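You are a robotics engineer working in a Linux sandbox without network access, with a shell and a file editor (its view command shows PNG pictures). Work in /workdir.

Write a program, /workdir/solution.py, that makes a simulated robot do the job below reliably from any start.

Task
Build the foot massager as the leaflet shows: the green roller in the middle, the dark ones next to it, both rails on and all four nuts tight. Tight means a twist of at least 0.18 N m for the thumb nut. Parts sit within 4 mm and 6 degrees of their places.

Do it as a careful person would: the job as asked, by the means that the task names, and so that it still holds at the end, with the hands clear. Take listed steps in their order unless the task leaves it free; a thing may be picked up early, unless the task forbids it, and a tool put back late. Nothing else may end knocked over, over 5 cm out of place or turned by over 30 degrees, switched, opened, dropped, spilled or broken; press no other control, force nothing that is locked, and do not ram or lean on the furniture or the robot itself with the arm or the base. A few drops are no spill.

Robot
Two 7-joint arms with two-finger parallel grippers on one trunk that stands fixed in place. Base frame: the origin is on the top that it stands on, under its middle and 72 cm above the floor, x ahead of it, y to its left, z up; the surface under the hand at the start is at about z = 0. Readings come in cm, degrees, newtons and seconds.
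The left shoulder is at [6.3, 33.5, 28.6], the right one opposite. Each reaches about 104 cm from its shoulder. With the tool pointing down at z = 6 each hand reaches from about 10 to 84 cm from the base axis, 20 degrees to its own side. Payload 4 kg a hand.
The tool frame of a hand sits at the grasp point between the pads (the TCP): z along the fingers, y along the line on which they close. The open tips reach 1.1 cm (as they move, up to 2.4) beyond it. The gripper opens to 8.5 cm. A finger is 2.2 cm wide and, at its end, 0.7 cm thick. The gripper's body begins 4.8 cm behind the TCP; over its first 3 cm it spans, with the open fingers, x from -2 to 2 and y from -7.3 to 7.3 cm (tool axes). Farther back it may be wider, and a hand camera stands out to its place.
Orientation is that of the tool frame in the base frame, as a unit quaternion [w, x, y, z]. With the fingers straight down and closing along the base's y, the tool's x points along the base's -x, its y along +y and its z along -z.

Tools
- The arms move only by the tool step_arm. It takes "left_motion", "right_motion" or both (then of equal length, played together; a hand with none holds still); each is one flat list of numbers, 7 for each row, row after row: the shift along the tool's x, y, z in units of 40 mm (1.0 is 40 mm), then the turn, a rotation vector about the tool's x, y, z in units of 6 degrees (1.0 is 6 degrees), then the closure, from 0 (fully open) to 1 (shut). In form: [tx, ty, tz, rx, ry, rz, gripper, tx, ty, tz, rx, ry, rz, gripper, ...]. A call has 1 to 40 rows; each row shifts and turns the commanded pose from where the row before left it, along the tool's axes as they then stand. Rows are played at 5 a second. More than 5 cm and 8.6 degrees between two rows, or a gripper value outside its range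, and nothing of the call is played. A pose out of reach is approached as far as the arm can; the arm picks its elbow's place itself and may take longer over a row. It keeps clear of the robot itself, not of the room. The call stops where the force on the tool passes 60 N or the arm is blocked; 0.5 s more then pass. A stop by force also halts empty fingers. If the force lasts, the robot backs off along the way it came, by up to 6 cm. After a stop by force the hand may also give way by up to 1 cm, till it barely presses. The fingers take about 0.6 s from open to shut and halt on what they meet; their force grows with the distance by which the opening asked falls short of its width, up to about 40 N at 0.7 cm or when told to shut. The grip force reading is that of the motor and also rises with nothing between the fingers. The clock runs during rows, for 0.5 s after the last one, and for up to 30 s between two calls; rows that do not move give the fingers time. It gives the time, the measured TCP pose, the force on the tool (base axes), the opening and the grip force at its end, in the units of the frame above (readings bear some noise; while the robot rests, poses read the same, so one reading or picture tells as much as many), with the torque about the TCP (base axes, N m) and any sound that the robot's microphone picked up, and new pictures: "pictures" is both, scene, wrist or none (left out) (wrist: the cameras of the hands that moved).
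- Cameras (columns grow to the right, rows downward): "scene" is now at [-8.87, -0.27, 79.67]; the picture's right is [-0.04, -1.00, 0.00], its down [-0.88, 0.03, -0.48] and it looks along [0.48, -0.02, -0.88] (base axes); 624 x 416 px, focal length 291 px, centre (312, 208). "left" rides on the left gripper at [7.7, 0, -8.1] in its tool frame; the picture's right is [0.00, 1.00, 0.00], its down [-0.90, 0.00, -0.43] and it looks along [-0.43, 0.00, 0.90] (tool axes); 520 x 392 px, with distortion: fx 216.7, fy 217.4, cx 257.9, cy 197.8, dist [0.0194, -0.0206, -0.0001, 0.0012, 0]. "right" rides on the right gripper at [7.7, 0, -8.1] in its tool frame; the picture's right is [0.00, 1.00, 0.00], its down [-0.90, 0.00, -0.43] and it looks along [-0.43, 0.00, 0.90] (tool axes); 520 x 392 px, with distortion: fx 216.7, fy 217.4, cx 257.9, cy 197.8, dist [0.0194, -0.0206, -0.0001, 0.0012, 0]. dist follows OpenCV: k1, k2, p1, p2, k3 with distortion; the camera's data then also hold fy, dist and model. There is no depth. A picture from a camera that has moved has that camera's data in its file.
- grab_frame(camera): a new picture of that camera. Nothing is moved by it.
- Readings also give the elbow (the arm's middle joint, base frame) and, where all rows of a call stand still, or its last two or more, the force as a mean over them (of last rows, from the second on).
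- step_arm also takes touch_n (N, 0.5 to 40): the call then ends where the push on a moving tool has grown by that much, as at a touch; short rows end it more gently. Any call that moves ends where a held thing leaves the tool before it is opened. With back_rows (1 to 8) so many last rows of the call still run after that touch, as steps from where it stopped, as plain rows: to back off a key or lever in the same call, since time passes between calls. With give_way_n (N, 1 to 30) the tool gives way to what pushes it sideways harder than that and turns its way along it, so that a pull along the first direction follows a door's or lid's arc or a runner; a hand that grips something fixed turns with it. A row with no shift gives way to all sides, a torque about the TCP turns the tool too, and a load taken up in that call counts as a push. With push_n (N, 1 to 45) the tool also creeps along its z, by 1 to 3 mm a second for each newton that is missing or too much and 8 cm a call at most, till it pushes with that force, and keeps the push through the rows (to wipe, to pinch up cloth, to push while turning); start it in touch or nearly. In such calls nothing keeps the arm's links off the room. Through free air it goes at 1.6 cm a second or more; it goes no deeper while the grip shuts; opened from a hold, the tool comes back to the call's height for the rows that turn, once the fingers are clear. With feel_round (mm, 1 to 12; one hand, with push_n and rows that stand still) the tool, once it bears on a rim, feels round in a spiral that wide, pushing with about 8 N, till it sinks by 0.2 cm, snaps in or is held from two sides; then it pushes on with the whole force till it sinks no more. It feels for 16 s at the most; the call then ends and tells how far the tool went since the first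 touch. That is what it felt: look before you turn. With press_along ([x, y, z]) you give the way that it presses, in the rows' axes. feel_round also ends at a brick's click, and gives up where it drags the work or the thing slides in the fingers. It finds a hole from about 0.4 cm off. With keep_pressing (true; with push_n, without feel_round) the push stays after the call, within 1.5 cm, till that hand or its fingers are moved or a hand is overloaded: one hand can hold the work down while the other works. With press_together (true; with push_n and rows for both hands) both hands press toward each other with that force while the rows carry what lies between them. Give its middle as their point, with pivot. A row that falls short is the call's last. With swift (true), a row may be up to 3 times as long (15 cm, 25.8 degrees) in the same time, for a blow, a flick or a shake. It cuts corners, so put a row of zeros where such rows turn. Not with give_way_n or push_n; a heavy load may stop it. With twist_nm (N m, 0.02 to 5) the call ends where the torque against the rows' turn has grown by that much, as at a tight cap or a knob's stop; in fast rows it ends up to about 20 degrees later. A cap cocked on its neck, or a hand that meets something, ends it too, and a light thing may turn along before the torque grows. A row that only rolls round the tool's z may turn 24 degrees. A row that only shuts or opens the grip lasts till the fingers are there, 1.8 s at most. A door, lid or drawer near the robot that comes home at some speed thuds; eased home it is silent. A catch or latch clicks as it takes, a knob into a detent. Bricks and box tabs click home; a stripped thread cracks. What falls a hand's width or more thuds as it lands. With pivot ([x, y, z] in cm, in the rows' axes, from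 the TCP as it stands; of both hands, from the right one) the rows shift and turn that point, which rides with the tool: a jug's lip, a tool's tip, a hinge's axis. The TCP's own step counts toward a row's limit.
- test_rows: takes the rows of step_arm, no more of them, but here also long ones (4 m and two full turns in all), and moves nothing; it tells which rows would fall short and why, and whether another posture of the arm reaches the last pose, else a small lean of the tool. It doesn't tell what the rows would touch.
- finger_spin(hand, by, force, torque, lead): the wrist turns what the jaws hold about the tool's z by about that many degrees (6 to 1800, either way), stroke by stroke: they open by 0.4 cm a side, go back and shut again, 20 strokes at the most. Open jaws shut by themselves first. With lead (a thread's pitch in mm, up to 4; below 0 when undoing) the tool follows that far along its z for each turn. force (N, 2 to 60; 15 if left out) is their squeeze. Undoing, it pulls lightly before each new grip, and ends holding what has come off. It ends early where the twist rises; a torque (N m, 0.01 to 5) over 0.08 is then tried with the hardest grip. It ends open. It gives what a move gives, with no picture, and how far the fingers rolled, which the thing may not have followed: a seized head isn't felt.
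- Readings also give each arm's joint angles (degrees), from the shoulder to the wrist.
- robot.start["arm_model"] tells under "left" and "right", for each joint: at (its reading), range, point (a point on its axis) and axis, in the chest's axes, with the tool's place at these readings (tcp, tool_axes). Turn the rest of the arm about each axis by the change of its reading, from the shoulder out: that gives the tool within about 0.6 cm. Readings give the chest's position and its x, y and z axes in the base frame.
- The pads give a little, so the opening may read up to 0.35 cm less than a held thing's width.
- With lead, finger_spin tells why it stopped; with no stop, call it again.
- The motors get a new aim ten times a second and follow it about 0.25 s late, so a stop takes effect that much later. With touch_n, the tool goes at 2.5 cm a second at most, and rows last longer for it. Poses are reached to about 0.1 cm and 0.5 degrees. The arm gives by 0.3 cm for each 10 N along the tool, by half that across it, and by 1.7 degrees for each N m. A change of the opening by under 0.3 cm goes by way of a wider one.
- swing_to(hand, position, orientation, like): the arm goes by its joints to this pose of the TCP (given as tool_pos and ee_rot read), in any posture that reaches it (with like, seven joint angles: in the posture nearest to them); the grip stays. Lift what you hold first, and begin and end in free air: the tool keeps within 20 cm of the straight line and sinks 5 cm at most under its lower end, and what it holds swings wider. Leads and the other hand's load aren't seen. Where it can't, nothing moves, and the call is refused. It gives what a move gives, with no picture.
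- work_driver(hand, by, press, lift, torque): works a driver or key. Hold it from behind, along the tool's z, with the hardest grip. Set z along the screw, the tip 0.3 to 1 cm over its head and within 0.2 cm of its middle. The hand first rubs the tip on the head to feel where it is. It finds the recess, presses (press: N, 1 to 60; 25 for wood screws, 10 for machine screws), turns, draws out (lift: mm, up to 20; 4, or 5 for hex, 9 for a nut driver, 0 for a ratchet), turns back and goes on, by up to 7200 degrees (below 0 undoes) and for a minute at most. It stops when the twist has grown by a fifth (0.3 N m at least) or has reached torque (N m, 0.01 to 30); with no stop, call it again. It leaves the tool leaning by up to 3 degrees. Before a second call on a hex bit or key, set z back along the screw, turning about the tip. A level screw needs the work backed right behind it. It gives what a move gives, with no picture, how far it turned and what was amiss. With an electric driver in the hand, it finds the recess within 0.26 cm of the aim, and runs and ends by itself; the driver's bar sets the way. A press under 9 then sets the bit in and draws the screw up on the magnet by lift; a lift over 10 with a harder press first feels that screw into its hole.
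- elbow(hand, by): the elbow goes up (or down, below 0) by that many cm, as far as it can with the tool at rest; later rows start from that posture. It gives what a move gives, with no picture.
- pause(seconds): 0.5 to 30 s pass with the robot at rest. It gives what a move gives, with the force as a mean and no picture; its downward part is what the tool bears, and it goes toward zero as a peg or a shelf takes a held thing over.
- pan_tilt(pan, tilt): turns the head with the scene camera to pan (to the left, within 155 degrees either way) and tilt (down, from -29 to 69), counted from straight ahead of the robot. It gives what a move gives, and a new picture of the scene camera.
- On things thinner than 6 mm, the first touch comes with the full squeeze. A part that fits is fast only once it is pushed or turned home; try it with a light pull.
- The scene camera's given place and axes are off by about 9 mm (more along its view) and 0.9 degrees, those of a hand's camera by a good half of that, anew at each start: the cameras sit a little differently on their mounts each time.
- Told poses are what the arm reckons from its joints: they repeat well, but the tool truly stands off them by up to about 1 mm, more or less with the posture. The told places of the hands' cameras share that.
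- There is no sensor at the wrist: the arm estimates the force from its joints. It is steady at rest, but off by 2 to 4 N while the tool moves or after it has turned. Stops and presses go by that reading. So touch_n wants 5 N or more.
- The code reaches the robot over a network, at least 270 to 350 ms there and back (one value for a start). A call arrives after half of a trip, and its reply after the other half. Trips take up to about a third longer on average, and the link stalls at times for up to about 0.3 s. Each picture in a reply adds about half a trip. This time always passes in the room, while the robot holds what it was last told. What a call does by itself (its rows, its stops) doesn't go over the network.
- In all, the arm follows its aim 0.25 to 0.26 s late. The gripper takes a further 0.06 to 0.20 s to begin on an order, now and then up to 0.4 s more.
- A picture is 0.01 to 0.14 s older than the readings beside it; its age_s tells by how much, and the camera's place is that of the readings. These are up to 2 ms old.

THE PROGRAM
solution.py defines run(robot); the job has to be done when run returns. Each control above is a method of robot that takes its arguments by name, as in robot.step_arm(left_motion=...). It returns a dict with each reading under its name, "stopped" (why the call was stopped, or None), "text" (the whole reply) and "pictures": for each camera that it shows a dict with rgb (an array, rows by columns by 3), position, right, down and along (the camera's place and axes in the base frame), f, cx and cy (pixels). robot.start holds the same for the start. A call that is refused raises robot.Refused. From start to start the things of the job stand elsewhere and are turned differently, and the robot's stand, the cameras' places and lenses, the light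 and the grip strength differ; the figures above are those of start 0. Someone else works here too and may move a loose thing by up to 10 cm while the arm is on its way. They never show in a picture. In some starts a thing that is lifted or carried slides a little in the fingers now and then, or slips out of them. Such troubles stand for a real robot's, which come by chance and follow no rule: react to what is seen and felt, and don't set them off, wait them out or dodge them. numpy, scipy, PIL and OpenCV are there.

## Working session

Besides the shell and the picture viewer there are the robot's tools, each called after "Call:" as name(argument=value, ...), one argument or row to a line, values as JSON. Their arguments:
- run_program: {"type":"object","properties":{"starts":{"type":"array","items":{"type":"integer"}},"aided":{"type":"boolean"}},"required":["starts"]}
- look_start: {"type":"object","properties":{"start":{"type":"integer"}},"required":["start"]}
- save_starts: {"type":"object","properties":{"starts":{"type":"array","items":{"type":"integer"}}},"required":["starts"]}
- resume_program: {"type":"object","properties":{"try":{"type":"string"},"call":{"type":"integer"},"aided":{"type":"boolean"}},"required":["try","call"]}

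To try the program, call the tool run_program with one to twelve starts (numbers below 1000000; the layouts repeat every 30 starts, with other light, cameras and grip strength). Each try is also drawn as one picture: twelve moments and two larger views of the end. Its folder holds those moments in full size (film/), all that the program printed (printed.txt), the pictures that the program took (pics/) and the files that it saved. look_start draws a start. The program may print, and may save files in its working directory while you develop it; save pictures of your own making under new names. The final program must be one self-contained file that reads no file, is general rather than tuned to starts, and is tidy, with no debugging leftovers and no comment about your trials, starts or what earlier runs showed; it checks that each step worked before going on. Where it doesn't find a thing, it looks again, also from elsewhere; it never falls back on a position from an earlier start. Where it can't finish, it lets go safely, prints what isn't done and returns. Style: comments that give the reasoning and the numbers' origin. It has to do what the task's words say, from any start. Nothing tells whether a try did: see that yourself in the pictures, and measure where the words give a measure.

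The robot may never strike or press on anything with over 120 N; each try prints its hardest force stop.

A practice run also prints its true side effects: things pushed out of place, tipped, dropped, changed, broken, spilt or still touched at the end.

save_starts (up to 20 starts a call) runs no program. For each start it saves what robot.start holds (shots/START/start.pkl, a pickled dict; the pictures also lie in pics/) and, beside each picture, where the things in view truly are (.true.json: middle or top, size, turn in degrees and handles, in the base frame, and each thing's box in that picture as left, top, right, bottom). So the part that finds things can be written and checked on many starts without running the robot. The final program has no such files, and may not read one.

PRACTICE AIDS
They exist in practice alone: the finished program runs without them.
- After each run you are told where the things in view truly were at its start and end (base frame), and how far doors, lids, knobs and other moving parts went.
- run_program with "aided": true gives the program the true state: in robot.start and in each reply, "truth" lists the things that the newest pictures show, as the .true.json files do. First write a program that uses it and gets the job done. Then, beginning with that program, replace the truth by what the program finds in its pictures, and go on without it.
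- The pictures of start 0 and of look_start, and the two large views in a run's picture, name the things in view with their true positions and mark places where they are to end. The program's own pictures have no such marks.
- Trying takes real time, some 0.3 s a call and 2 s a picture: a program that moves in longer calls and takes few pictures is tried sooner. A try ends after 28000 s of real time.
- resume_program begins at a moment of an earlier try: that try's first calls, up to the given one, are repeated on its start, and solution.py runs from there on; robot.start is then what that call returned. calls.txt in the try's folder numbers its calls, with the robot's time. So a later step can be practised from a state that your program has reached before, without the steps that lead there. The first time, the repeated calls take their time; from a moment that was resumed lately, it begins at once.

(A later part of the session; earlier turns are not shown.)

Call:
run_program(
  starts=[213,219,221,224,225,227,228,229,230,231,232,233],
)

```text
start 213: the program ran to its end; ended at 1564 s after 318 calls; force stops 0; side effects: none; picture: runs/034_start213/film.png
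truly, at the start (base frame, cm): massager frame middle [27.1, -0.6, 3.5], turned -82.0 degrees; ribbed roller middle [35.0, 34.4, 2.9], turned -90.0 degrees; toothed roller middle [35.0, 28.2, 2.9], turned -90.0 degrees; ribbed roller middle [35.0, 22.0, 2.9], turned -90.0 degrees; cover rail middle [24.5, 43.3, 1.8], turned 173.0 degrees; toothed roller middle [35.0, -22.0, 2.9], turned -90.0 degrees; jade roller middle [35.0, -28.2, 2.9], turned -90.0 degrees; cover rail middle [29.4, -48.5, 1.1], turned 161.0 degrees; thumb nut middle [21.0, 23.0, 1.4], turned -90.0 degrees; thumb nut middle [21.0, 31.0, 1.4], turned -90.0 degrees; thumb nut middle [18.7, -22.4, 1.4], turned -11.0 degrees; thumb nut middle [25.2, -34.8, 1.4], turned -10.0 degrees; odds and ends drawer middle [62.7, -13.8, 30.4], slid to 0.0 (shut 0.0, open 9.0); spare batteries drawer middle [62.7, -13.8, 37.0], slid to 0.0 (shut 0.0, open 9.0); rubber bands drawer middle [62.7, -4.6, 30.4], slid to 0.0 (shut 0.0, open 9.0); hose washers drawer middle [62.7, -4.6, 37.0], slid to 0.0 (shut 0.0, open 9.0)
truly, at the end (base frame, cm): massager frame middle [27.1, -0.6, 3.5], turned -82.0 degrees; ribbed roller middle [26.4, 5.0, 4.0], turned -82.0 degrees; toothed roller middle [25.6, 10.6, 4.0], turned -82.0 degrees; ribbed roller middle [27.9, -6.1, 4.0], turned -82.0 degrees; cover rail middle [19.8, -1.6, 5.2], turned 98.0 degrees; toothed roller middle [28.7, -11.6, 4.0], turned -82.0 degrees; jade roller middle [27.1, -0.5, 4.0], turned -82.0 degrees; cover rail middle [34.5, 0.5, 5.2], turned -82.0 degrees; thumb nut middle [35.6, -7.8, 6.6], turned -173.0 degrees; thumb nut middle [18.6, 6.7, 6.6], turned -82.0 degrees; thumb nut middle [33.2, 8.8, 6.6], turned -40.0 degrees; thumb nut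 middle [20.9, -9.9, 6.6], turned -43.0 degrees; flat batteries drawer middle [62.7, 13.8, 30.4], slid to 0.0 (shut 0.0, open 9.0); odds and ends drawer middle [62.7, -13.8, 30.4], slid to 0.0 (shut 0.0, open 9.0); coat buttons drawer middle [62.7, 13.8, 37.0], slid to 0.0 (shut 0.0, open 9.0); spare batteries drawer middle [62.7, -13.8, 37.0], slid to 0.0 (shut 0.0, open 9.0)
truly, parts that move: odds and ends drawer slides from 0 (shut) to 90 (open) mm: 0 at the start, 0 to 0 on the way, 0 at the end; spare batteries drawer slides from 0 (shut) to 90 (open) mm: 0 at the start, 0 to 0 on the way, 0 at the end; rubber bands drawer slides from 0 (shut) to 90 (open) mm: 0 at the start, 0 to 0 on the way, 0 at the end; hose washers drawer slides from 0 (shut) to 90 (open) mm: 0 at the start, 0 to 0 on the way, 0 at the end; flat batteries drawer slides from 0 (shut) to 90 (open) mm: 0 at the start, 0 to 0 on the way, 0 at the end; coat buttons drawer slides from 0 (shut) to 90 (open) mm: 0 at the start, 0 to 0 on the way, 0 at the end; spare pegs drawer slides from 0 (shut) to 90 (open) mm: 0 at the start, 0 to 0 on the way, 0 at the end
229 Trying again: the toothed slipped out of the fingers.
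276 Trying again: the toothed slipped out of the fingers.
1563 The foot massager is built.

start 219: the program ran to its end; ended at 1356 s after 269 calls; force stops 0; side effects: none; picture: runs/034_start219/film.png
truly, at the start (base frame, cm): massager frame middle [28.5, 0.0, 3.5], turned -90.0 degrees; ribbed roller middle [35.0, 34.4, 2.9], turned -90.0 degrees; toothed roller middle [35.0, 28.2, 2.9], turned -90.0 degrees; ribbed roller middle [35.0, 22.0, 2.9], turned -90.0 degrees; cover rail middle [31.0, 41.5, 2.2], turned 0.0 degrees; toothed roller middle [35.0, -22.0, 2.9], turned -90.0 degrees; jade roller middle [35.0, -28.2, 2.9], turned -90.0 degrees; cover rail middle [36.6, -35.3, 1.3], turned 179.0 degrees; thumb nut middle [21.0, 23.0, 1.4], turned -90.0 degrees; thumb nut middle [21.0, 31.0, 1.4], turned -90.0 degrees; thumb nut middle [26.9, -17.0, 0.9], turned 141.0 degrees; thumb nut middle [20.7, -25.8, 1.4], turned 79.0 degrees; odds and ends drawer middle [62.7, -13.8, 30.4], slid to 0.0 (shut 0.0, open 9.0); rubber bands drawer middle [62.7, -4.6, 30.4], slid to 0.0 (shut 0.0, open 9.0); spare batteries drawer middle [62.7, -13.8, 37.0], slid to 0.0 (shut 0.0, open 9.0); hose washers drawer middle [62.7, -4.6, 37.0], slid to 0.0 (shut 0.0, open 9.0)
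truly, at the end (base frame, cm): massager frame middle [28.5, 0.0, 3.5], turned -90.0 degrees; ribbed roller middle [28.6, 5.6, 4.0], turned -90.0 degrees; toothed roller middle [28.6, 11.2, 4.0], turned -90.0 degrees; ribbed roller middle [28.6, -5.6, 4.0], turned -90.0 degrees; cover rail middle [36.0, 0.0, 5.2], turned -90.0 degrees; toothed roller middle [28.6, -11.2, 4.0], turned -90.0 degrees; jade roller middle [28.6, 0.0, 4.0], turned -90.0 degrees; cover rail middle [21.1, 0.0, 5.2], turned -90.0 degrees; thumb nut middle [21.1, -8.4, 6.6], turned -179.0 degrees; thumb nut middle [21.1, 8.4, 6.6], turned -103.0 degrees; thumb nut middle [35.9, -8.4, 6.6], turned 28.0 degrees; thumb nut middle [35.9, 8.4, 6.6], turned 133.0 degrees; odds and ends drawer middle [62.7, -13.8, 30.4], slid to 0.0 (shut 0.0, open 9.0); flat batteries drawer middle [62.7, 13.8, 30.4], slid to 0.0 (shut 0.0, open 9.0); spare batteries drawer middle [62.7, -13.8, 37.0], slid to 0.0 (shut 0.0, open 9.0); coat buttons drawer middle [62.7, 13.8, 37.0], slid to 0.0 (shut 0.0, open 9.0)
truly, parts that move: odds and ends drawer slides from 0 (shut) to 90 (open) mm: 0 at the start, 0 to 0 on the way, 0 at the end; rubber bands drawer slides from 0 (shut) to 90 (open) mm: 0 at the start, 0 to 0 on the way, 0 at the end; spare batteries drawer slides from 0 (shut) to 90 (open) mm: 0 at the start, 0 to 0 on the way, 0 at the end; hose washers drawer slides from 0 (shut) to 90 (open) mm: 0 at the start, 0 to 0 on the way, 0 at the end; flat batteries drawer slides from 0 (shut) to 90 (open) mm: 0 at the start, 0 to 0 on the way, 0 at the end; coat buttons drawer slides from 0 (shut) to 90 (open) mm: 0 at the start, 0 to 0 on the way, 0 at the end; spare pegs drawer slides from 0 (shut) to 90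 (open) mm: 0 at the start, 0 to 0 on the way, 0 at the end
1356 The foot massager is built.

start 221: the program ran to its end; ended at 1464 s after 297 calls; force stops 0; side effects: none; picture: runs/034_start221/film.png
truly, at the start (base frame, cm): massager frame middle [28.4, -0.1, 3.5], turned -64.0 degrees; ribbed roller middle [35.0, 34.4, 2.9], turned -90.0 degrees; toothed roller middle [35.0, 28.2, 2.9], turned -90.0 degrees; ribbed roller middle [35.0, 22.0, 2.9], turned -90.0 degrees; cover rail middle [31.0, 41.5, 2.2], turned 0.0 degrees; toothed roller middle [35.0, -22.0, 2.9], turned -90.0 degrees; jade roller middle [35.0, -28.2, 2.9], turned -90.0 degrees; cover rail middle [27.9, -49.3, 1.1], turned -25.0 degrees; thumb nut middle [21.0, 23.0, 1.4], turned -90.0 degrees; thumb nut middle [21.0, 31.0, 1.4], turned -90.0 degrees; thumb nut middle [18.6, -25.0, 1.4], turned -54.0 degrees; thumb nut middle [25.7, -34.6, 1.4], turned 81.0 degrees; rubber bands drawer middle [62.7, -4.6, 30.4], slid to 0.0 (shut 0.0, open 9.0); odds and ends drawer middle [62.7, -13.8, 30.4], slid to 0.0 (shut 0.0, open 9.0); hose washers drawer middle [62.7, -4.6, 37.0], slid to 0.0 (shut 0.0, open 9.0); spare batteries drawer middle [62.7, -13.8, 37.0], slid to 0.0 (shut 0.0, open 9.0)
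truly, at the end (base frame, cm): massager frame middle [28.3, -0.2, 3.5], turned -64.0 degrees; ribbed roller middle [26.0, 4.9, 4.0], turned -64.0 degrees; toothed roller middle [23.5, 9.9, 4.0], turned -64.0 degrees; ribbed roller middle [30.9, -5.2, 4.0], turned -64.0 degrees; cover rail middle [35.1, 3.1, 5.2], turned -64.0 degrees; toothed roller middle [33.3, -10.2, 4.0], turned -64.0 degrees; jade roller middle [28.4, -0.1, 4.0], turned -64.0 degrees; cover rail middle [21.7, -3.4, 5.2], turned 116.0 degrees; thumb nut middle [25.4, -11.0, 6.6], turned -154.0 degrees; thumb nut middle [31.3, 10.6, 6.6], turned -64.0 degrees; thumb nut middle [18.0, 4.1, 6.6], turned -82.0 degrees; thumb nut middle [38.7, -4.5, 6.6], turned 81.0 degrees; odds and ends drawer middle [62.7, -13.8, 30.4], slid to 0.0 (shut 0.0, open 9.0); flat batteries drawer middle [62.7, 13.8, 30.4], slid to 0.0 (shut 0.0, open 9.0); spare batteries drawer middle [62.7, -13.8, 37.0], slid to 0.0 (shut 0.0, open 9.0); coat buttons drawer middle [62.7, 13.8, 37.0], slid to 0.0 (shut 0.0, open 9.0)
truly, parts that move: rubber bands drawer slides from 0 (shut) to 90 (open) mm: 0 at the start, 0 to 0 on the way, 0 at the end; odds and ends drawer slides from 0 (shut) to 90 (open) mm: 0 at the start, 0 to 0 on the way, 0 at the end; hose washers drawer slides from 0 (shut) to 90 (open) mm: 0 at the start, 0 to 0 on the way, 0 at the end; spare batteries drawer slides from 0 (shut) to 90 (open) mm: 0 at the start, 0 to 0 on the way, 0 at the end; flat batteries drawer slides from 0 (shut) to 90 (open) mm: 0 at the start, 0 to 0 on the way, 0 at the end; coat buttons drawer slides from 0 (shut) to 90 (open) mm: 0 at the start, 0 to 0 on the way, 0 at the end; spare pegs drawer slides from 0 (shut) to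 90 (open) mm: 0 at the start, 0 to 0 on the way, 0 at the end
156 Trying again: the ribbed slipped out of the fingers.
1464 The foot massager is built.

start 224: the program ran to its end; ended at 1379 s after 269 calls; force stops 0; side effects: none; picture: runs/034_start224/film.png
truly, at the start (base frame, cm): massager frame middle [36.9, 4.2, 3.5], turned -89.0 degrees; ribbed roller middle [40.0, 39.4, 2.9], turned -90.0 degrees; toothed roller middle [40.0, 33.2, 2.9], turned -90.0 degrees; ribbed roller middle [40.0, 27.0, 2.9], turned -90.0 degrees; cover rail middle [38.4, 46.0, 2.2], turned 2.0 degrees; toothed roller middle [40.0, -17.0, 2.9], turned -90.0 degrees; jade roller middle [40.0, -23.2, 2.9], turned -90.0 degrees; cover rail middle [40.7, -40.1, 1.5], turned 83.0 degrees; thumb nut middle [26.0, 28.0, 1.4], turned -90.0 degrees; thumb nut middle [26.0, 36.0, 1.4], turned -90.0 degrees; thumb nut middle [28.1, -16.8, 1.4], turned -36.0 degrees; thumb nut middle [26.5, -21.7, 1.4], turned -11.0 degrees; odds and ends drawer middle [67.7, -8.8, 30.4], slid to 0.0 (shut 0.0, open 9.0); spare batteries drawer middle [67.7, -8.8, 37.0], slid to 0.0 (shut 0.0, open 9.0); rubber bands drawer middle [67.7, 0.4, 30.4], slid to 0.0 (shut 0.0, open 9.0); hose washers drawer middle [67.7, 0.4, 37.0], slid to 0.0 (shut 0.0, open 9.0)
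truly, at the end (base frame, cm): massager frame middle [36.9, 4.2, 3.5], turned -89.0 degrees; ribbed roller middle [37.0, -1.4, 4.0], turned -89.0 degrees; toothed roller middle [36.8, 15.4, 4.0], turned -89.0 degrees; ribbed roller middle [36.9, 9.8, 4.0], turned -89.0 degrees; cover rail middle [44.3, 4.2, 5.2], turned -89.0 degrees; toothed roller middle [37.1, -7.0, 4.0], turned -89.0 degrees; jade roller middle [36.9, 4.2, 4.0], turned -89.0 degrees; cover rail middle [29.5, 4.2, 5.2], turned -89.0 degrees; thumb nut middle [29.6, -4.3, 6.6], turned -180.0 degrees; thumb nut middle [29.4, 12.5, 6.6], turned -115.0 degrees; thumb nut middle [44.4, -4.1, 6.6], turned -58.0 degrees; thumb nut middle [44.2, 12.7, 6.6], turned 44.0 degrees; green spares tray middle [36.0, -26.4, 1.6], turned -90.0 degrees; green roller tray middle [36.0, 36.5, 1.6], turned -90.0 degrees; flat batteries drawer middle [67.7, 18.8, 30.4], slid to 0.0 (shut 0.0, open 9.0); coat buttons drawer middle [67.7, 18.8, 37.0], slid to 0.0 (shut 0.0, open 9.0)
truly, parts that move: odds and ends drawer slides from 0 (shut) to 90 (open) mm: 0 at the start, 0 to 0 on the way, 0 at the end; spare batteries drawer slides from 0 (shut) to 90 (open) mm: 0 at the start, 0 to 0 on the way, 0 at the end; rubber bands drawer slides from 0 (shut) to 90 (open) mm: 0 at the start, 0 to 0 on the way, 0 at the end; hose washers drawer slides from 0 (shut) to 90 (open) mm: 0 at the start, 0 to 0 on the way, 0 at the end; flat batteries drawer slides from 0 (shut) to 90 (open) mm: 0 at the start, 0 to 0 on the way, 0 at the end; coat buttons drawer slides from 0 (shut) to 90 (open) mm: 0 at the start, 0 to 0 on the way, 0 at the end; spare pegs drawer slides from 0 (shut) to 90 (open) mm: 0 at the start, 0 to 0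 on the way, 0 at the end
1378 The foot massager is built.

start 225: the program ran to its end; ended at 1415 s after 273 calls; force stops 0; side effects: none; picture: runs/034_start225/film.png
truly, at the start (base frame, cm): massager frame middle [33.3, 4.9, 3.5], turned -86.0 degrees; ribbed roller middle [35.0, 39.4, 2.9], turned -90.0 degrees; toothed roller middle [35.0, 33.2, 2.9], turned -90.0 degrees; ribbed roller middle [35.0, 27.0, 2.9], turned -90.0 degrees; cover rail middle [31.0, 46.5, 2.2], turned 0.0 degrees; toothed roller middle [35.0, -17.0, 2.9], turned -90.0 degrees; jade roller middle [32.3, -27.6, 2.2], turned -87.0 degrees; cover rail middle [42.0, -34.3, 2.0], turned -179.0 degrees; thumb nut middle [21.0, 28.0, 1.4], turned -90.0 degrees; thumb nut middle [21.0, 36.0, 1.4], turned -90.0 degrees; thumb nut middle [21.6, -21.6, 1.4], turned -48.0 degrees; thumb nut middle [19.5, -31.7, 1.4], turned -163.0 degrees; odds and ends drawer middle [62.7, -8.8, 30.4], slid to 0.0 (shut 0.0, open 9.0); rubber bands drawer middle [62.7, 0.4, 30.4], slid to 0.0 (shut 0.0, open 9.0); spare batteries drawer middle [62.7, -8.8, 37.0], slid to 0.0 (shut 0.0, open 9.0); hose washers drawer middle [62.7, 0.4, 37.0], slid to 0.0 (shut 0.0, open 9.0)
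truly, at the end (base frame, cm): massager frame middle [33.1, 4.7, 3.5], turned -86.0 degrees; ribbed roller middle [33.6, -0.8, 4.0], turned -86.0 degrees; toothed roller middle [32.4, 16.0, 4.0], turned -86.0 degrees; ribbed roller middle [32.8, 10.3, 4.0], turned -86.0 degrees; cover rail middle [40.6, 5.3, 5.2], turned -86.0 degrees; toothed roller middle [33.9, -6.4, 4.0], turned -86.0 degrees; jade roller middle [33.2, 4.8, 4.0], turned -86.0 degrees; cover rail middle [25.7, 4.3, 5.2], turned -86.0 degrees; thumb nut middle [41.1, -3.1, 6.6], turned 138.0 degrees; thumb nut middle [25.1, 12.6, 6.6], turned -125.0 degrees; thumb nut middle [39.9, 13.6, 6.6], turned 3.0 degrees; thumb nut middle [26.3, -4.1, 6.6], turned 135.0 degrees; odds and ends drawer middle [62.7, -8.8, 30.4], slid to 0.0 (shut 0.0, open 9.0); flat batteries drawer middle [62.7, 18.8, 30.4], slid to 0.0 (shut 0.0, open 9.0); spare batteries drawer middle [62.7, -8.8, 37.0], slid to 0.0 (shut 0.0, open 9.0); coat buttons drawer middle [62.7, 18.8, 37.0], slid to 0.0 (shut 0.0, open 9.0)
truly, parts that move: odds and ends drawer slides from 0 (shut) to 90 (open) mm: 0 at the start, 0 to 0 on the way, 0 at the end; rubber bands drawer slides from 0 (shut) to 90 (open) mm: 0 at the start, 0 to 0 on the way, 0 at the end; spare batteries drawer slides from 0 (shut) to 90 (open) mm: 0 at the start, 0 to 0 on the way, 0 at the end; hose washers drawer slides from 0 (shut) to 90 (open) mm: 0 at the start, 0 to 0 on the way, 0 at the end; flat batteries drawer slides from 0 (shut) to 90 (open) mm: 0 at the start, 0 to 0 on the way, 0 at the end; coat buttons drawer slides from 0 (shut) to 90 (open) mm: 0 at the start, 0 to 0 on the way, 0 at the end; spare pegs drawer slides from 0 (shut) to 90 (open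) mm: 0 at the start, 0 to 0 on the way, 0 at the end; tap washers drawer slides from 0 (shut) to 90 (open) mm: 0 at the start, 0 to 0 on the way, 0 at the end
1415 The foot massager is built.

start 227: the program ran to its end; ended at 1459 s after 287 calls; force stops 0; side effects: none; picture: runs/034_start227/film.png
truly, at the start (base frame, cm): massager frame middle [28.5, 0.0, 3.5], turned -90.0 degrees; ribbed roller middle [35.0, 34.4, 2.9], turned -90.0 degrees; toothed roller middle [35.0, 28.2, 2.9], turned -90.0 degrees; ribbed roller middle [35.0, 22.0, 2.9], turned -90.0 degrees; cover rail middle [31.0, 41.5, 2.2], turned 0.0 degrees; toothed roller middle [35.9, -16.9, 1.7], turned -90.0 degrees; jade roller middle [37.4, -33.0, 2.2], turned -80.0 degrees; cover rail middle [25.8, -46.4, 1.4], turned -89.0 degrees; thumb nut middle [21.0, 23.0, 1.4], turned -90.0 degrees; thumb nut middle [21.0, 31.0, 1.4], turned -90.0 degrees; thumb nut middle [23.8, -28.4, 1.4], turned 178.0 degrees; thumb nut middle [20.4, -37.8, 1.4], turned -4.0 degrees; odds and ends drawer middle [62.7, -13.8, 30.4], slid to 0.0 (shut 0.0, open 9.0); coat buttons drawer middle [62.7, 13.8, 37.0], slid to 0.0 (shut 0.0, open 9.0); rubber bands drawer middle [62.7, -4.6, 30.4], slid to 0.0 (shut 0.0, open 9.0); spare batteries drawer middle [62.7, -13.8, 37.0], slid to 0.0 (shut 0.0, open 9.0)
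truly, at the end (base frame, cm): massager frame middle [28.4, 0.0, 3.5], turned -90.0 degrees; ribbed roller middle [28.5, 5.6, 4.0], turned -90.0 degrees; toothed roller middle [28.5, 11.2, 4.0], turned -90.0 degrees; ribbed roller middle [28.5, -5.5, 4.0], turned -90.0 degrees; cover rail middle [35.9, 0.0, 5.2], turned -90.0 degrees; toothed roller middle [28.5, -11.2, 4.0], turned -90.0 degrees; jade roller middle [28.5, 0.0, 4.0], turned -90.0 degrees; cover rail middle [21.1, 0.1, 5.2], turned 90.0 degrees; thumb nut middle [35.8, -8.4, 6.6], turned 179.0 degrees; thumb nut middle [21.0, 8.4, 6.6], turned -93.0 degrees; thumb nut middle [21.0, -8.4, 6.6], turned -180.0 degrees; thumb nut middle [35.8, 8.4, 6.6], turned 88.0 degrees; odds and ends drawer middle [62.7, -13.8, 30.4], slid to 0.0 (shut 0.0, open 9.0); flat batteries drawer middle [62.7, 13.8, 30.4], slid to 0.0 (shut 0.0, open 9.0); spare batteries drawer middle [62.7, -13.8, 37.0], slid to 0.0 (shut 0.0, open 9.0); coat buttons drawer middle [62.7, 13.8, 37.0], slid to 0.0 (shut 0.0, open 9.0)
truly, parts that move: odds and ends drawer slides from 0 (shut) to 90 (open) mm: 0 at the start, 0 to 0 on the way, 0 at the end; coat buttons drawer slides from 0 (shut) to 90 (open) mm: 0 at the start, 0 to 0 on the way, 0 at the end; rubber bands drawer slides from 0 (shut) to 90 (open) mm: 0 at the start, 0 to 0 on the way, 0 at the end; spare batteries drawer slides from 0 (shut) to 90 (open) mm: 0 at the start, 0 to 0 on the way, 0 at the end; flat batteries drawer slides from 0 (shut) to 90 (open) mm: 0 at the start, 0 to 0 on the way, 0 at the end; spare pegs drawer slides from 0 (shut) to 90 (open) mm: 0 at the start, 0 to 0 on the way, 0 at the end; hose washers drawer slides from 0 (shut) to 90 (open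) mm: 0 at the start, 0 to 0 on the way, 0 at the end
706 Trying again: the fingers did not close on the nut as they should.
1458 The foot massager is built.

start 228: the program ran to its end; ended at 1401 s after 284 calls; force stops 0; side effects: none; picture: runs/034_start228/film.png
truly, at the start (base frame, cm): massager frame middle [32.1, -0.1, 3.5], turned -92.0 degrees; ribbed roller middle [40.0, 34.4, 2.9], turned -90.0 degrees; toothed roller middle [40.0, 28.2, 2.9], turned -90.0 degrees; ribbed roller middle [40.0, 22.0, 2.9], turned -90.0 degrees; cover rail middle [36.0, 41.5, 2.2], turned 0.0 degrees; toothed roller middle [40.0, -22.0, 2.9], turned -90.0 degrees; jade roller middle [40.0, -28.2, 2.9], turned -90.0 degrees; cover rail middle [43.6, -42.1, 1.9], turned -25.0 degrees; thumb nut middle [25.1, 20.6, 1.4], turned -2.0 degrees; thumb nut middle [26.0, 31.0, 1.4], turned -90.0 degrees; thumb nut middle [19.3, -10.5, 0.9], turned 93.0 degrees; thumb nut middle [28.0, -23.6, 1.4], turned 115.0 degrees; odds and ends drawer middle [67.7, -13.8, 30.4], slid to 0.0 (shut 0.0, open 9.0); spare batteries drawer middle [67.7, -13.8, 37.0], slid to 0.0 (shut 0.0, open 9.0); green roller tray middle [36.0, 31.5, 1.6], turned -90.0 degrees; rubber bands drawer middle [67.7, -4.6, 30.4], slid to 0.0 (shut 0.0, open 9.0)
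truly, at the end (base frame, cm): massager frame middle [32.1, -0.1, 3.5], turned -92.0 degrees; ribbed roller middle [32.3, 5.5, 4.0], turned -92.0 degrees; toothed roller middle [32.5, 11.1, 4.0], turned -92.0 degrees; ribbed roller middle [32.0, -5.6, 4.0], turned -92.0 degrees; cover rail middle [39.6, -0.3, 5.2], turned -92.0 degrees; toothed roller middle [31.8, -11.2, 4.0], turned -92.0 degrees; jade roller middle [32.2, 0.0, 4.0], turned -92.0 degrees; cover rail middle [24.7, 0.2, 5.2], turned 88.0 degrees; thumb nut middle [39.3, -8.7, 6.6], turned -114.0 degrees; thumb nut middle [25.0, 8.5, 6.6], turned -91.0 degrees; thumb nut middle [39.7, 8.1, 6.6], turned 88.0 degrees; thumb nut middle [24.5, -8.3, 6.6], turned 112.0 degrees; green roller tray middle [36.0, 31.5, 1.6], turned -90.0 degrees; green spares tray middle [36.0, -31.5, 1.6], turned -90.0 degrees; flat batteries drawer middle [67.7, 13.8, 30.4], slid to 0.0 (shut 0.0, open 9.0); odds and ends drawer middle [67.7, -13.8, 30.4], slid to 0.0 (shut 0.0, open 9.0)
truly, parts that move: odds and ends drawer slides from 0 (shut) to 90 (open) mm: 0 at the start, 0 to 0 on the way, 0 at the end; spare batteries drawer slides from 0 (shut) to 90 (open) mm: 0 at the start, 0 to 0 on the way, 0 at the end; rubber bands drawer slides from 0 (shut) to 90 (open) mm: 0 at the start, 0 to 0 on the way, 0 at the end; flat batteries drawer slides from 0 (shut) to 90 (open) mm: 0 at the start, 0 to 0 on the way, 0 at the end; coat buttons drawer slides from 0 (shut) to 90 (open) mm: 0 at the start, 0 to 0 on the way, 0 at the end; spare pegs drawer slides from 0 (shut) to 90 (open) mm: 0 at the start, 0 to 0 on the way, 0 at the end
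672 Trying again: the fingers did not close on the nut as they should.
1400 The foot massager is built.

start 229: the program ran to its end; ended at 1423 s after 284 calls; force stops 0; side effects: none; picture: runs/034_start229/film.png
truly, at the start (base frame, cm): massager frame middle [31.8, -0.9, 3.5], turned -111.0 degrees; ribbed roller middle [40.0, 34.4, 2.9], turned -90.0 degrees; toothed roller middle [40.0, 28.2, 2.9], turned -90.0 degrees; ribbed roller middle [40.0, 22.0, 2.9], turned -90.0 degrees; cover rail middle [36.0, 41.5, 2.2], turned 0.0 degrees; toothed roller middle [40.0, -22.0, 2.9], turned -90.0 degrees; jade roller middle [46.2, -34.7, 2.6], turned -53.0 degrees; cover rail middle [41.2, -46.8, 0.5], turned 178.0 degrees; thumb nut middle [23.2, 20.7, 1.4], turned 135.0 degrees; thumb nut middle [26.0, 31.0, 1.4], turned -90.0 degrees; thumb nut middle [25.4, -25.0, 1.4], turned 75.0 degrees; thumb nut middle [31.3, -40.4, 1.4], turned 72.0 degrees; odds and ends drawer middle [67.7, -13.8, 30.4], slid to 0.0 (shut 0.0, open 9.0); spare batteries drawer middle [67.7, -13.8, 37.0], slid to 0.0 (shut 0.0, open 9.0); flat batteries drawer middle [67.7, 13.8, 30.4], slid to 0.0 (shut 0.0, open 9.0); rubber bands drawer middle [67.7, -4.6, 30.4], slid to 0.0 (shut 0.0, open 9.0)
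truly, at the end (base frame, cm): massager frame middle [31.7, -0.9, 3.5], turned -111.0 degrees; ribbed roller middle [33.8, 4.3, 4.0], turned -111.0 degrees; toothed roller middle [35.7, 9.5, 4.0], turned -111.0 degrees; ribbed roller middle [29.8, -6.1, 4.0], turned -111.0 degrees; cover rail middle [38.7, -3.6, 5.2], turned -111.0 degrees; toothed roller middle [27.9, -11.4, 4.0], turned -111.0 degrees; jade roller middle [31.8, -1.0, 4.0], turned -111.0 degrees; cover rail middle [24.9, 1.7, 5.2], turned -111.0 degrees; thumb nut middle [21.8, -6.2, 6.6], turned 77.0 degrees; thumb nut middle [41.6, 4.4, 6.6], turned -131.0 degrees; thumb nut middle [27.8, 9.6, 6.6], turned 114.0 degrees; thumb nut middle [35.7, -11.4, 6.6], turned 43.0 degrees; green roller tray middle [36.0, 31.5, 1.6], turned -90.0 degrees; green spares tray middle [36.0, -31.5, 1.6], turned -90.0 degrees; flat batteries drawer middle [67.7, 13.8, 30.4], slid to 0.0 (shut 0.0, open 9.0); coat buttons drawer middle [67.7, 13.8, 37.0], slid to 0.0 (shut 0.0, open 9.0)
truly, parts that move: odds and ends drawer slides from 0 (shut) to 90 (open) mm: 0 at the start, 0 to 0 on the way, 0 at the end; spare batteries drawer slides from 0 (shut) to 90 (open) mm: 0 at the start, 0 to 0 on the way, 0 at the end; flat batteries drawer slides from 0 (shut) to 90 (open) mm: 0 at the start, 0 to 0 on the way, 0 at the end; rubber bands drawer slides from 0 (shut) to 90 (open) mm: 0 at the start, 0 to 0 on the way, 0 at the end; coat buttons drawer slides from 0 (shut) to 90 (open) mm: 0 at the start, 0 to 0 on the way, 0 at the end; spare pegs drawer slides from 0 (shut) to 90 (open) mm: 0 at the start, 0 to 0 on the way, 0 at the end
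1175 Trying again: the fingers did not close on the nut as they should.
1423 The foot massager is built.

start 230: the program ran to its end; ended at 1380 s after 274 calls; force stops 0; side effects: none; picture: runs/034_start230/film.png
truly, at the start (base frame, cm): massager frame middle [28.5, 0.0, 3.5], turned -90.0 degrees; ribbed roller middle [35.0, 34.4, 2.9], turned -90.0 degrees; toothed roller middle [35.0, 28.2, 2.9], turned -90.0 degrees; ribbed roller middle [35.0, 22.0, 2.9], turned -90.0 degrees; cover rail middle [31.0, 41.5, 2.2], turned 0.0 degrees; toothed roller middle [35.0, -22.0, 2.9], turned -90.0 degrees; jade roller middle [35.0, -28.2, 2.9], turned -90.0 degrees; cover rail middle [39.6, -40.5, 2.0], turned 149.0 degrees; thumb nut middle [21.0, 23.0, 1.4], turned -90.0 degrees; thumb nut middle [21.0, 31.0, 1.4], turned -90.0 degrees; thumb nut middle [21.5, -16.9, 0.9], turned 44.0 degrees; thumb nut middle [23.0, -28.2, 1.4], turned 110.0 degrees; odds and ends drawer middle [62.7, -13.8, 30.4], slid to 0.0 (shut 0.0, open 9.0); spare batteries drawer middle [62.7, -13.8, 37.0], slid to 0.0 (shut 0.0, open 9.0); rubber bands drawer middle [62.7, -4.6, 30.4], slid to 0.0 (shut 0.0, open 9.0); hose washers drawer middle [62.7, -4.6, 37.0], slid to 0.0 (shut 0.0, open 9.0)
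truly, at the end (base frame, cm): massager frame middle [28.5, 0.0, 3.5], turned -90.0 degrees; ribbed roller middle [28.5, 5.7, 4.0], turned -90.0 degrees; toothed roller middle [28.5, 11.2, 4.0], turned -90.0 degrees; ribbed roller middle [28.6, -5.5, 4.0], turned -90.0 degrees; cover rail middle [35.9, 0.1, 5.2], turned -90.0 degrees; toothed roller middle [28.6, -11.2, 4.0], turned -90.0 degrees; jade roller middle [28.5, 0.0, 4.0], turned -90.0 degrees; cover rail middle [21.1, 0.0, 5.2], turned -90.0 degrees; thumb nut middle [35.9, -8.3, 6.6], turned -179.0 degrees; thumb nut middle [21.1, -8.4, 6.6], turned -89.0 degrees; thumb nut middle [35.8, 8.5, 6.6], turned 114.0 degrees; thumb nut middle [21.0, 8.4, 6.6], turned -140.0 degrees; odds and ends drawer middle [62.7, -13.8, 30.4], slid to 0.0 (shut 0.0, open 9.0); flat batteries drawer middle [62.7, 13.8, 30.4], slid to 0.0 (shut 0.0, open 9.0); spare batteries drawer middle [62.7, -13.8, 37.0], slid to 0.0 (shut 0.0, open 9.0); coat buttons drawer middle [62.7, 13.8, 37.0], slid to 0.0 (shut 0.0, open 9.0)
truly, parts that move: odds and ends drawer slides from 0 (shut) to 90 (open) mm: 0 at the start, 0 to 0 on the way, 0 at the end; spare batteries drawer slides from 0 (shut) to 90 (open) mm: 0 at the start, 0 to 0 on the way, 0 at the end; rubber bands drawer slides from 0 (shut) to 90 (open) mm: 0 at the start, 0 to 0 on the way, 0 at the end; hose washers drawer slides from 0 (shut) to 90 (open) mm: 0 at the start, 0 to 0 on the way, 0 at the end; flat batteries drawer slides from 0 (shut) to 90 (open) mm: 0 at the start, 0 to 0 on the way, 0 at the end; coat buttons drawer slides from 0 (shut) to 90 (open) mm: 0 at the start, 0 to 0 on the way, 0 at the end; spare pegs drawer slides from 0 (shut) to 90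 (open) mm: 0 at the start, 0 to 0 on the way, 0 at the end
1380 The foot massager is built.

start 231: the program ran to its end; ended at 1390 s after 269 calls; force stops 0; side effects: none; picture: runs/034_start231/film.png
truly, at the start (base frame, cm): massager frame middle [28.5, 0.0, 3.5], turned -90.0 degrees; ribbed roller middle [35.0, 34.4, 2.9], turned -90.0 degrees; toothed roller middle [35.0, 28.2, 2.9], turned -90.0 degrees; ribbed roller middle [35.0, 22.0, 2.9], turned -90.0 degrees; cover rail middle [29.9, 42.4, 2.2], turned 175.0 degrees; toothed roller middle [35.0, -22.0, 2.9], turned -90.0 degrees; jade roller middle [35.0, -28.2, 2.9], turned -90.0 degrees; cover rail middle [39.1, -44.7, 1.5], turned 126.0 degrees; thumb nut middle [21.0, 23.0, 1.4], turned -90.0 degrees; thumb nut middle [21.0, 31.0, 1.4], turned -90.0 degrees; thumb nut middle [22.4, -17.0, 0.9], turned -99.0 degrees; thumb nut middle [24.4, -36.4, 1.4], turned -145.0 degrees; rubber bands drawer middle [62.7, -4.6, 30.4], slid to 0.0 (shut 0.0, open 9.0); odds and ends drawer middle [62.7, -13.8, 30.4], slid to 0.0 (shut 0.0, open 9.0); hose washers drawer middle [62.7, -4.6, 37.0], slid to 0.0 (shut 0.0, open 9.0); spare batteries drawer middle [62.7, -13.8, 37.0], slid to 0.0 (shut 0.0, open 9.0)
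truly, at the end (base frame, cm): massager frame middle [28.4, 0.1, 3.5], turned -90.0 degrees; ribbed roller middle [28.5, 5.7, 4.0], turned -90.0 degrees; toothed roller middle [28.5, 11.3, 4.0], turned -90.0 degrees; ribbed roller middle [28.5, -5.5, 4.0], turned -90.0 degrees; cover rail middle [35.9, 0.1, 5.2], turned 90.0 degrees; toothed roller middle [28.5, -11.1, 4.0], turned -90.0 degrees; jade roller middle [28.5, 0.0, 4.0], turned -90.0 degrees; cover rail middle [21.0, 0.1, 5.2], turned -90.0 degrees; thumb nut middle [35.8, -8.3, 6.6], turned -180.0 degrees; thumb nut middle [21.0, 8.4, 6.6], turned -92.0 degrees; thumb nut middle [35.8, 8.5, 6.6], turned -32.0 degrees; thumb nut middle [21.0, -8.4, 6.6], turned -150.0 degrees; odds and ends drawer middle [62.7, -13.8, 30.4], slid to 0.0 (shut 0.0, open 9.0); flat batteries drawer middle [62.7, 13.8, 30.4], slid to 0.0 (shut 0.0, open 9.0); spare batteries drawer middle [62.7, -13.8, 37.0], slid to 0.0 (shut 0.0, open 9.0); coat buttons drawer middle [62.7, 13.8, 37.0], slid to 0.0 (shut 0.0, open 9.0)
truly, parts that move: rubber bands drawer slides from 0 (shut) to 90 (open) mm: 0 at the start, 0 to 0 on the way, 0 at the end; odds and ends drawer slides from 0 (shut) to 90 (open) mm: 0 at the start, 0 to 0 on the way, 0 at the end; hose washers drawer slides from 0 (shut) to 90 (open) mm: 0 at the start, 0 to 0 on the way, 0 at the end; spare batteries drawer slides from 0 (shut) to 90 (open) mm: 0 at the start, 0 to 0 on the way, 0 at the end; flat batteries drawer slides from 0 (shut) to 90 (open) mm: 0 at the start, 0 to 0 on the way, 0 at the end; coat buttons drawer slides from 0 (shut) to 90 (open) mm: 0 at the start, 0 to 0 on the way, 0 at the end; spare pegs drawer slides from 0 (shut) to 90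 (open) mm: 0 at the start, 0 to 0 on the way, 0 at the end; tap washers drawer slides from 0 (shut) to 90 (open) mm: 0 at the start, 0 to 0 on the way, 0 at the end
1390 The foot massager is built.

start 232: the program ran to its end; ended at 1525 s after 299 calls; force stops 0; side effects: none; picture: runs/034_start232/film.png
truly, at the start (base frame, cm): massager frame middle [32.0, 3.4, 3.5], turned -82.0 degrees; ribbed roller middle [40.0, 39.4, 2.9], turned -90.0 degrees; toothed roller middle [40.0, 33.2, 2.9], turned -90.0 degrees; ribbed roller middle [40.0, 27.0, 2.9], turned -90.0 degrees; cover rail middle [36.0, 46.5, 2.2], turned 0.0 degrees; toothed roller middle [40.0, -17.0, 2.9], turned -90.0 degrees; jade roller middle [40.0, -23.2, 2.9], turned -90.0 degrees; cover rail middle [41.8, -41.3, 0.5], turned -179.0 degrees; thumb nut middle [26.0, 28.0, 1.4], turned -90.0 degrees; thumb nut middle [26.0, 36.0, 1.4], turned -90.0 degrees; thumb nut middle [23.6, -20.3, 1.4], turned 24.0 degrees; thumb nut middle [35.6, -32.7, 1.4], turned 147.0 degrees; odds and ends drawer middle [67.7, -8.8, 30.4], slid to 0.0 (shut 0.0, open 9.0); spare batteries drawer middle [67.7, -8.8, 37.0], slid to 0.0 (shut 0.0, open 9.0); rubber bands drawer middle [67.7, 0.4, 30.4], slid to 0.0 (shut 0.0, open 9.0); hose washers drawer middle [67.7, 0.4, 37.0], slid to 0.0 (shut 0.0, open 9.0)
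truly, at the end (base frame, cm): massager frame middle [32.2, 3.5, 3.5], turned -82.0 degrees; ribbed roller middle [33.0, -2.0, 4.0], turned -82.0 degrees; toothed roller middle [30.8, 14.6, 4.0], turned -82.0 degrees; ribbed roller middle [31.5, 9.1, 4.0], turned -82.0 degrees; cover rail middle [39.6, 4.6, 5.2], turned -82.0 degrees; toothed roller middle [33.7, -7.6, 4.0], turned -82.0 degrees; jade roller middle [32.3, 3.5, 4.0], turned -82.0 degrees; cover rail middle [24.9, 2.5, 5.2], turned -82.0 degrees; thumb nut middle [26.0, -5.8, 6.6], turned -165.0 degrees; thumb nut middle [23.7, 10.9, 6.6], turned 8.0 degrees; thumb nut middle [38.4, 12.9, 6.6], turned 8.0 degrees; thumb nut middle [40.6, -3.8, 6.6], turned 135.0 degrees; green roller tray middle [36.0, 36.5, 1.6], turned -90.0 degrees; green spares tray middle [36.0, -26.5, 1.6], turned -90.0 degrees; flat batteries drawer middle [67.7, 18.8, 30.4], slid to 0.0 (shut 0.0, open 9.0); coat buttons drawer middle [67.7, 18.8, 37.0], slid to 0.0 (shut 0.0, open 9.0)
truly, parts that move: odds and ends drawer slides from 0 (shut) to 90 (open) mm: 0 at the start, 0 to 0 on the way, 0 at the end; spare batteries drawer slides from 0 (shut) to 90 (open) mm: 0 at the start, 0 to 0 on the way, 0 at the end; rubber bands drawer slides from 0 (shut) to 90 (open) mm: 0 at the start, 0 to 0 on the way, 0 at the end; hose washers drawer slides from 0 (shut) to 90 (open) mm: 0 at the start, 0 to 0 on the way, 0 at the end; flat batteries drawer slides from 0 (shut) to 90 (open) mm: 0 at the start, 0 to 0 on the way, 0 at the end; coat buttons drawer slides from 0 (shut) to 90 (open) mm: 0 at the start, 0 to 0 on the way, 0 at the end; spare pegs drawer slides from 0 (shut) to 90 (open) mm: 0 at the start, 0 to 0 on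 the way, 0 at the end
1228 Trying again: the nut slipped out of the fingers.
1524 The foot massager is built.

start 233: the program ran to its end; ended at 1399 s after 274 calls; force stops 0; side effects: none; picture: runs/034_start233/film.png
truly, at the start (base frame, cm): massager frame middle [35.4, -6.4, 3.5], turned -82.0 degrees; ribbed roller middle [40.0, 29.4, 2.9], turned -90.0 degrees; toothed roller middle [40.0, 23.2, 2.9], turned -90.0 degrees; ribbed roller middle [40.0, 17.0, 2.9], turned -90.0 degrees; cover rail middle [36.0, 36.5, 2.2], turned 0.0 degrees; toothed roller middle [40.0, -27.0, 2.9], turned -90.0 degrees; jade roller middle [40.0, -33.2, 2.9], turned -90.0 degrees; cover rail middle [37.5, -47.6, 1.4], turned -153.0 degrees; thumb nut middle [24.8, 12.5, 1.1], turned 62.0 degrees; thumb nut middle [26.0, 26.0, 1.4], turned -90.0 degrees; thumb nut middle [19.0, -21.7, 0.9], turned 151.0 degrees; thumb nut middle [27.6, -29.1, 1.4], turned 151.0 degrees; odds and ends drawer middle [67.7, -18.8, 30.4], slid to 0.0 (shut 0.0, open 9.0); rubber bands drawer middle [67.7, -9.6, 30.4], slid to 0.0 (shut 0.0, open 9.0); flat batteries drawer middle [67.7, 8.8, 30.4], slid to 0.0 (shut 0.0, open 9.0); coat buttons drawer middle [67.7, 8.8, 37.0], slid to 0.0 (shut 0.0, open 9.0)
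truly, at the end (base frame, cm): massager frame middle [35.3, -6.3, 3.5], turned -82.0 degrees; ribbed roller middle [34.7, -0.8, 4.0], turned -82.0 degrees; toothed roller middle [33.9, 4.8, 4.0], turned -82.0 degrees; ribbed roller middle [36.1, -11.8, 4.0], turned -82.0 degrees; cover rail middle [42.7, -5.3, 5.2], turned -82.0 degrees; toothed roller middle [36.9, -17.4, 4.0], turned -82.0 degrees; jade roller middle [35.4, -6.3, 4.0], turned -82.0 degrees; cover rail middle [28.1, -7.2, 5.2], turned -82.0 degrees; thumb nut middle [29.1, -15.6, 6.6], turned -35.0 degrees; thumb nut middle [43.8, -13.6, 6.6], turned -174.0 degrees; thumb nut middle [41.6, 3.0, 6.6], turned -149.0 degrees; thumb nut middle [26.9, 1.1, 6.6], turned -174.0 degrees; green roller tray middle [36.0, 26.5, 1.6], turned -90.0 degrees; green spares tray middle [36.0, -36.5, 1.6], turned -90.0 degrees; flat batteries drawer middle [67.7, 8.8, 30.4], slid to 0.0 (shut 0.0, open 9.0); odds and ends drawer middle [67.7, -18.8, 30.4], slid to 0.0 (shut 0.0, open 9.0)
truly, parts that move: odds and ends drawer slides from 0 (shut) to 90 (open) mm: 0 at the start, 0 to 0 on the way, 0 at the end; rubber bands drawer slides from 0 (shut) to 90 (open) mm: 0 at the start, 0 to 0 on the way, 0 at the end; flat batteries drawer slides from 0 (shut) to 90 (open) mm: 0 at the start, 0 to 0 on the way, 0 at the end; coat buttons drawer slides from 0 (shut) to 90 (open) mm: 0 at the start, 0 to 0 on the way, 0 at the end; spare pegs drawer slides from 0 (shut) to 90 (open) mm: 0 at the start, 0 to 0 on the way, 0 at the end; tap washers drawer slides from 0 (shut) to 90 (open) mm: 0 at the start, 0 to 0 on the way, 0 at the end
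1399 The foot massager is built.
```

```bash
cd /workdir; grep -c leant runs/034*/log.txt; for s in 227 228 229; do echo == $s; grep -n -B14 -A3 "did not close" runs/034_start$s/log.txt | cut -c1-230; done
```

```text
runs/034_start213/log.txt:0
runs/034_start219/log.txt:0
runs/034_start221/log.txt:0
runs/034_start224/log.txt:0
runs/034_start225/log.txt:0
runs/034_start227/log.txt:0
runs/034_start228/log.txt:0
runs/034_start229/log.txt:0
runs/034_start230/log.txt:0
runs/034_start231/log.txt:0
runs/034_start232/log.txt:0
runs/034_start233/log.txt:0
== 227
194- 180  679.1   CALL finger_spin {'hand': 'right', 'by': 1200, 'lead': 1.0, 'torque': 0.3} the twist at the wrist rose to the torque asked for {'fingers rolled': 373.0, 'strokes': 5} [35.82, -8.35, 8.19] [47.1, 30.2, 10.8, 115.5
195- 182  682.1    set_fingers [ right 0] -> None 0.0
196- 183  684.2    feel [ right 0.30] -> 0.86 <35.80 -8.33 9.02 f-23.3 l1> at <35.72 -8.33 9.88 f-23.3 l1>
197- 184  685.8   nut_height [ right [1 1]] -> -0.04 
198- 184  685.8  STATE
199- 184  685.8  > mount_nut [] real 975 cpu 126
200- 184  685.8   plan [ nut [[-1 -1] [-1 1] [1 -1]] [left right]] -> 4.7 left <21.79 30.77 3.30 f-15.0 l24> grip[ 0.9  0.   1.9 -0.  24.   0. ] w4.0 gap0.55 
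201- 184  685.8   plan [ nut [[-1 -1] [-1 1] [1 -1]] [left right]] -> 3.4 left <23.74 -28.42 3.38 f-15.0 l0> grip[0.  0.  2.1 0.  0.  0. ] w4.0 gap0.75 
202- 184  685.8   plan [ nut [[-1 -1] [-1 1] [1 -1]] [left right]] -> 6.6 right <21.26 -36.88 3.49 f44.5 l31> grip[ 1.2  0.   2.1  0.  30.  -0. ] w4.0 gap0.44 
203- 187  699.8    best_fit [nut [v60 v61]] -> [<23.76 -28.44 1.33 h0.0 s0.0> 0.77] 
204- 187  699.8   fit_loose [nut [v60 v61]] -> <23.76 -28.44 1.33 h0.0 s0.0> 
205- 187  699.8   plan [ nut [[-1 -1] [-1 1] [1 -1]] [left]] -> 3.4 left <23.76 -28.44 3.43 f-15.0 l0> grip[0.  0.  2.1 0.  0.  0. ] w4.0 gap0.78 
206- 189  704.6   feel [ left] -> 0.00 <23.76 -28.44 3.43 f-15.0 l0> at <23.70 -28.43 3.43 f-14.9 l0>
207- 190  706.0   set_fingers [ left 0] -> None 0.0
208: 190  706.0  PRINT Trying again: the fingers did not close on the nut as they should.
209- 190  706.0  > clear_up [] real 993 cpu 130
210- 191  707.5   set_fingers [ left 3] -> None 3.0
211- 192  709.4  STATE
== 228
195- 183  647.7   nut_height [ left [-1 1]] -> -0.02 
196- 183  647.7  STATE
197- 183  647.7  > straighten [ left] real 929 cpu 92
198- 184  649.7   CALL elbow {'hand': 'left', 'by': 40} None {'left hand out of reach, approached as far as the arm can': 'row 1'} [39.78, 8.17, 12.88] [24.9, 28.6, -16.7, 107.0, 12.5, 45.5, 110.3] 0.0
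199- 186  657.9   CALL swing_to {'hand': 'left', 'position': [42.00831958986452, 46.49676544637541, 28.0], 'orientation': [6.030208312509489e-17, 0.9848077530122081, 0.17364817766693036, 1.0632884247878858e-17], 'like': [-20.0, 10
200- 186  657.9  > mount_nut [] real 935 cpu 92
201- 186  657.9   plan [ nut [[-1 -1] [1 -1] [1 1]] [left right]] -> 2.6 right <28.27 -23.57 3.51 f-0.0 l6> grip[ 0.2  0.   2.1 -0.   6.  -0. ] w4.0 gap0.87 
202- 186  657.9   plan [ nut [[-1 -1] [1 -1] [1 1]] [left right]] -> 3.3 left <26.44 31.02 3.42 f0.0 l12> grip[ 0.4  0.   2.1 -0.  12.   0. ] w4.0 gap0.74 
203- 186  657.9   plan [ nut [[-1 -1] [1 -1] [1 1]] [left right]] -> 2.8 right <25.01 20.63 3.37 f90.0 l2> grip[0.  0.  2.1 0.  0.  0. ] w3.3 gap0.60 
204- 188  664.9    best_fit [nut [v60 v61]] -> [<27.93 -23.55 1.40 h0.0 s0.0> 0.74] 
205- 188  664.9   fit_loose [nut [v60 v61]] -> <27.93 -23.55 1.40 h0.0 s0.0> 
206- 188  664.9   plan [ nut [[-1 -1] [1 -1] [1 1]] [right]] -> 2.6 right <28.15 -23.55 3.49 f0.0 l6> grip[ 0.2  0.   2.1 -0.   6.  -0. ] w4.0 gap0.80 
207- 190  670.1   feel [ right] -> 0.00 <28.15 -23.55 3.49 f0.0 l6> at <28.11 -23.49 3.46 f0.0 l6>
208- 191  671.7   set_fingers [ right 0] -> None 0.0
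209: 191  671.7  PRINT Trying again: the fingers did not close on the nut as they should.
210- 191  671.7  > clear_up [] real 949 cpu 96
211- 192  673.1   set_fingers [ right 3] -> None 3.0
212- 193  675.1  STATE
== 229
266- 241 1141.7    set_fingers [ left 0] -> None 0.0
267- 242 1144.4    feel [ left 0.30] -> 0.86 <41.68 4.37 9.02 f159.7 l0> at <41.72 4.29 9.88 f159.7 l1>
268- 243 1146.1   nut_height [ left [-1 1]] -> -0.04 
269- 243 1146.1  STATE
270- 243 1146.1  > straighten [ left] real 1498 cpu 97
271- 244 1148.5   CALL elbow {'hand': 'left', 'by': 40} None {'left hand out of reach, approached as far as the arm can': 'row 1'} [41.68, 4.39, 12.86] [28.3, 32.6, -14.7, 99.2, 9.7, 49.4, 153.1] 0.0
272- 246 1158.1   CALL swing_to {'hand': 'left', 'position': [42.00831958986452, 46.49676544637541, 28.0], 'orientation': [6.030208312509489e-17, 0.9848077530122081, 0.17364817766693036, 1.0632884247878858e-17], 'like': [-20.0, 10
273- 246 1158.1  > mount_nut [] real 1507 cpu 98
274- 246 1158.1   plan [ nut [[1 -1]] [left right]] -> 3.9 right <23.41 20.84 3.92 f90.0 l2> grip[0.  0.  2.4 0.  0.  0. ] w4.0 gap0.41 
275- 248 1167.4    best_fit [nut [v70 v71]] -> [<23.35 20.87 1.56 h0.0 s0.0> 0.76] 
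276- 248 1167.4   fit_loose [nut [v70 v71]] -> <23.35 20.87 1.56 h0.0 s0.0> 
277- 248 1167.4   plan [ nut [[1 -1]] [right]] -> 3.9 right <23.35 20.87 3.97 f90.0 l0> grip[0.  0.  2.4 0.  0.  0. ] w4.0 gap0.41 
278- 250 1173.1   feel [ right] -> 0.00 <23.35 20.87 3.97 f90.0 l0> at <23.35 20.89 3.96 f90.1 l0>
279- 251 1174.6   set_fingers [ right 0] -> None 0.0
280: 251 1174.6  PRINT Trying again: the fingers did not close on the nut as they should.
281- 251 1174.6  > clear_up [] real 1523 cpu 101
282- 252 1176.1   set_fingers [ right 3] -> None 2.99
283- 253 1178.0  STATE
```

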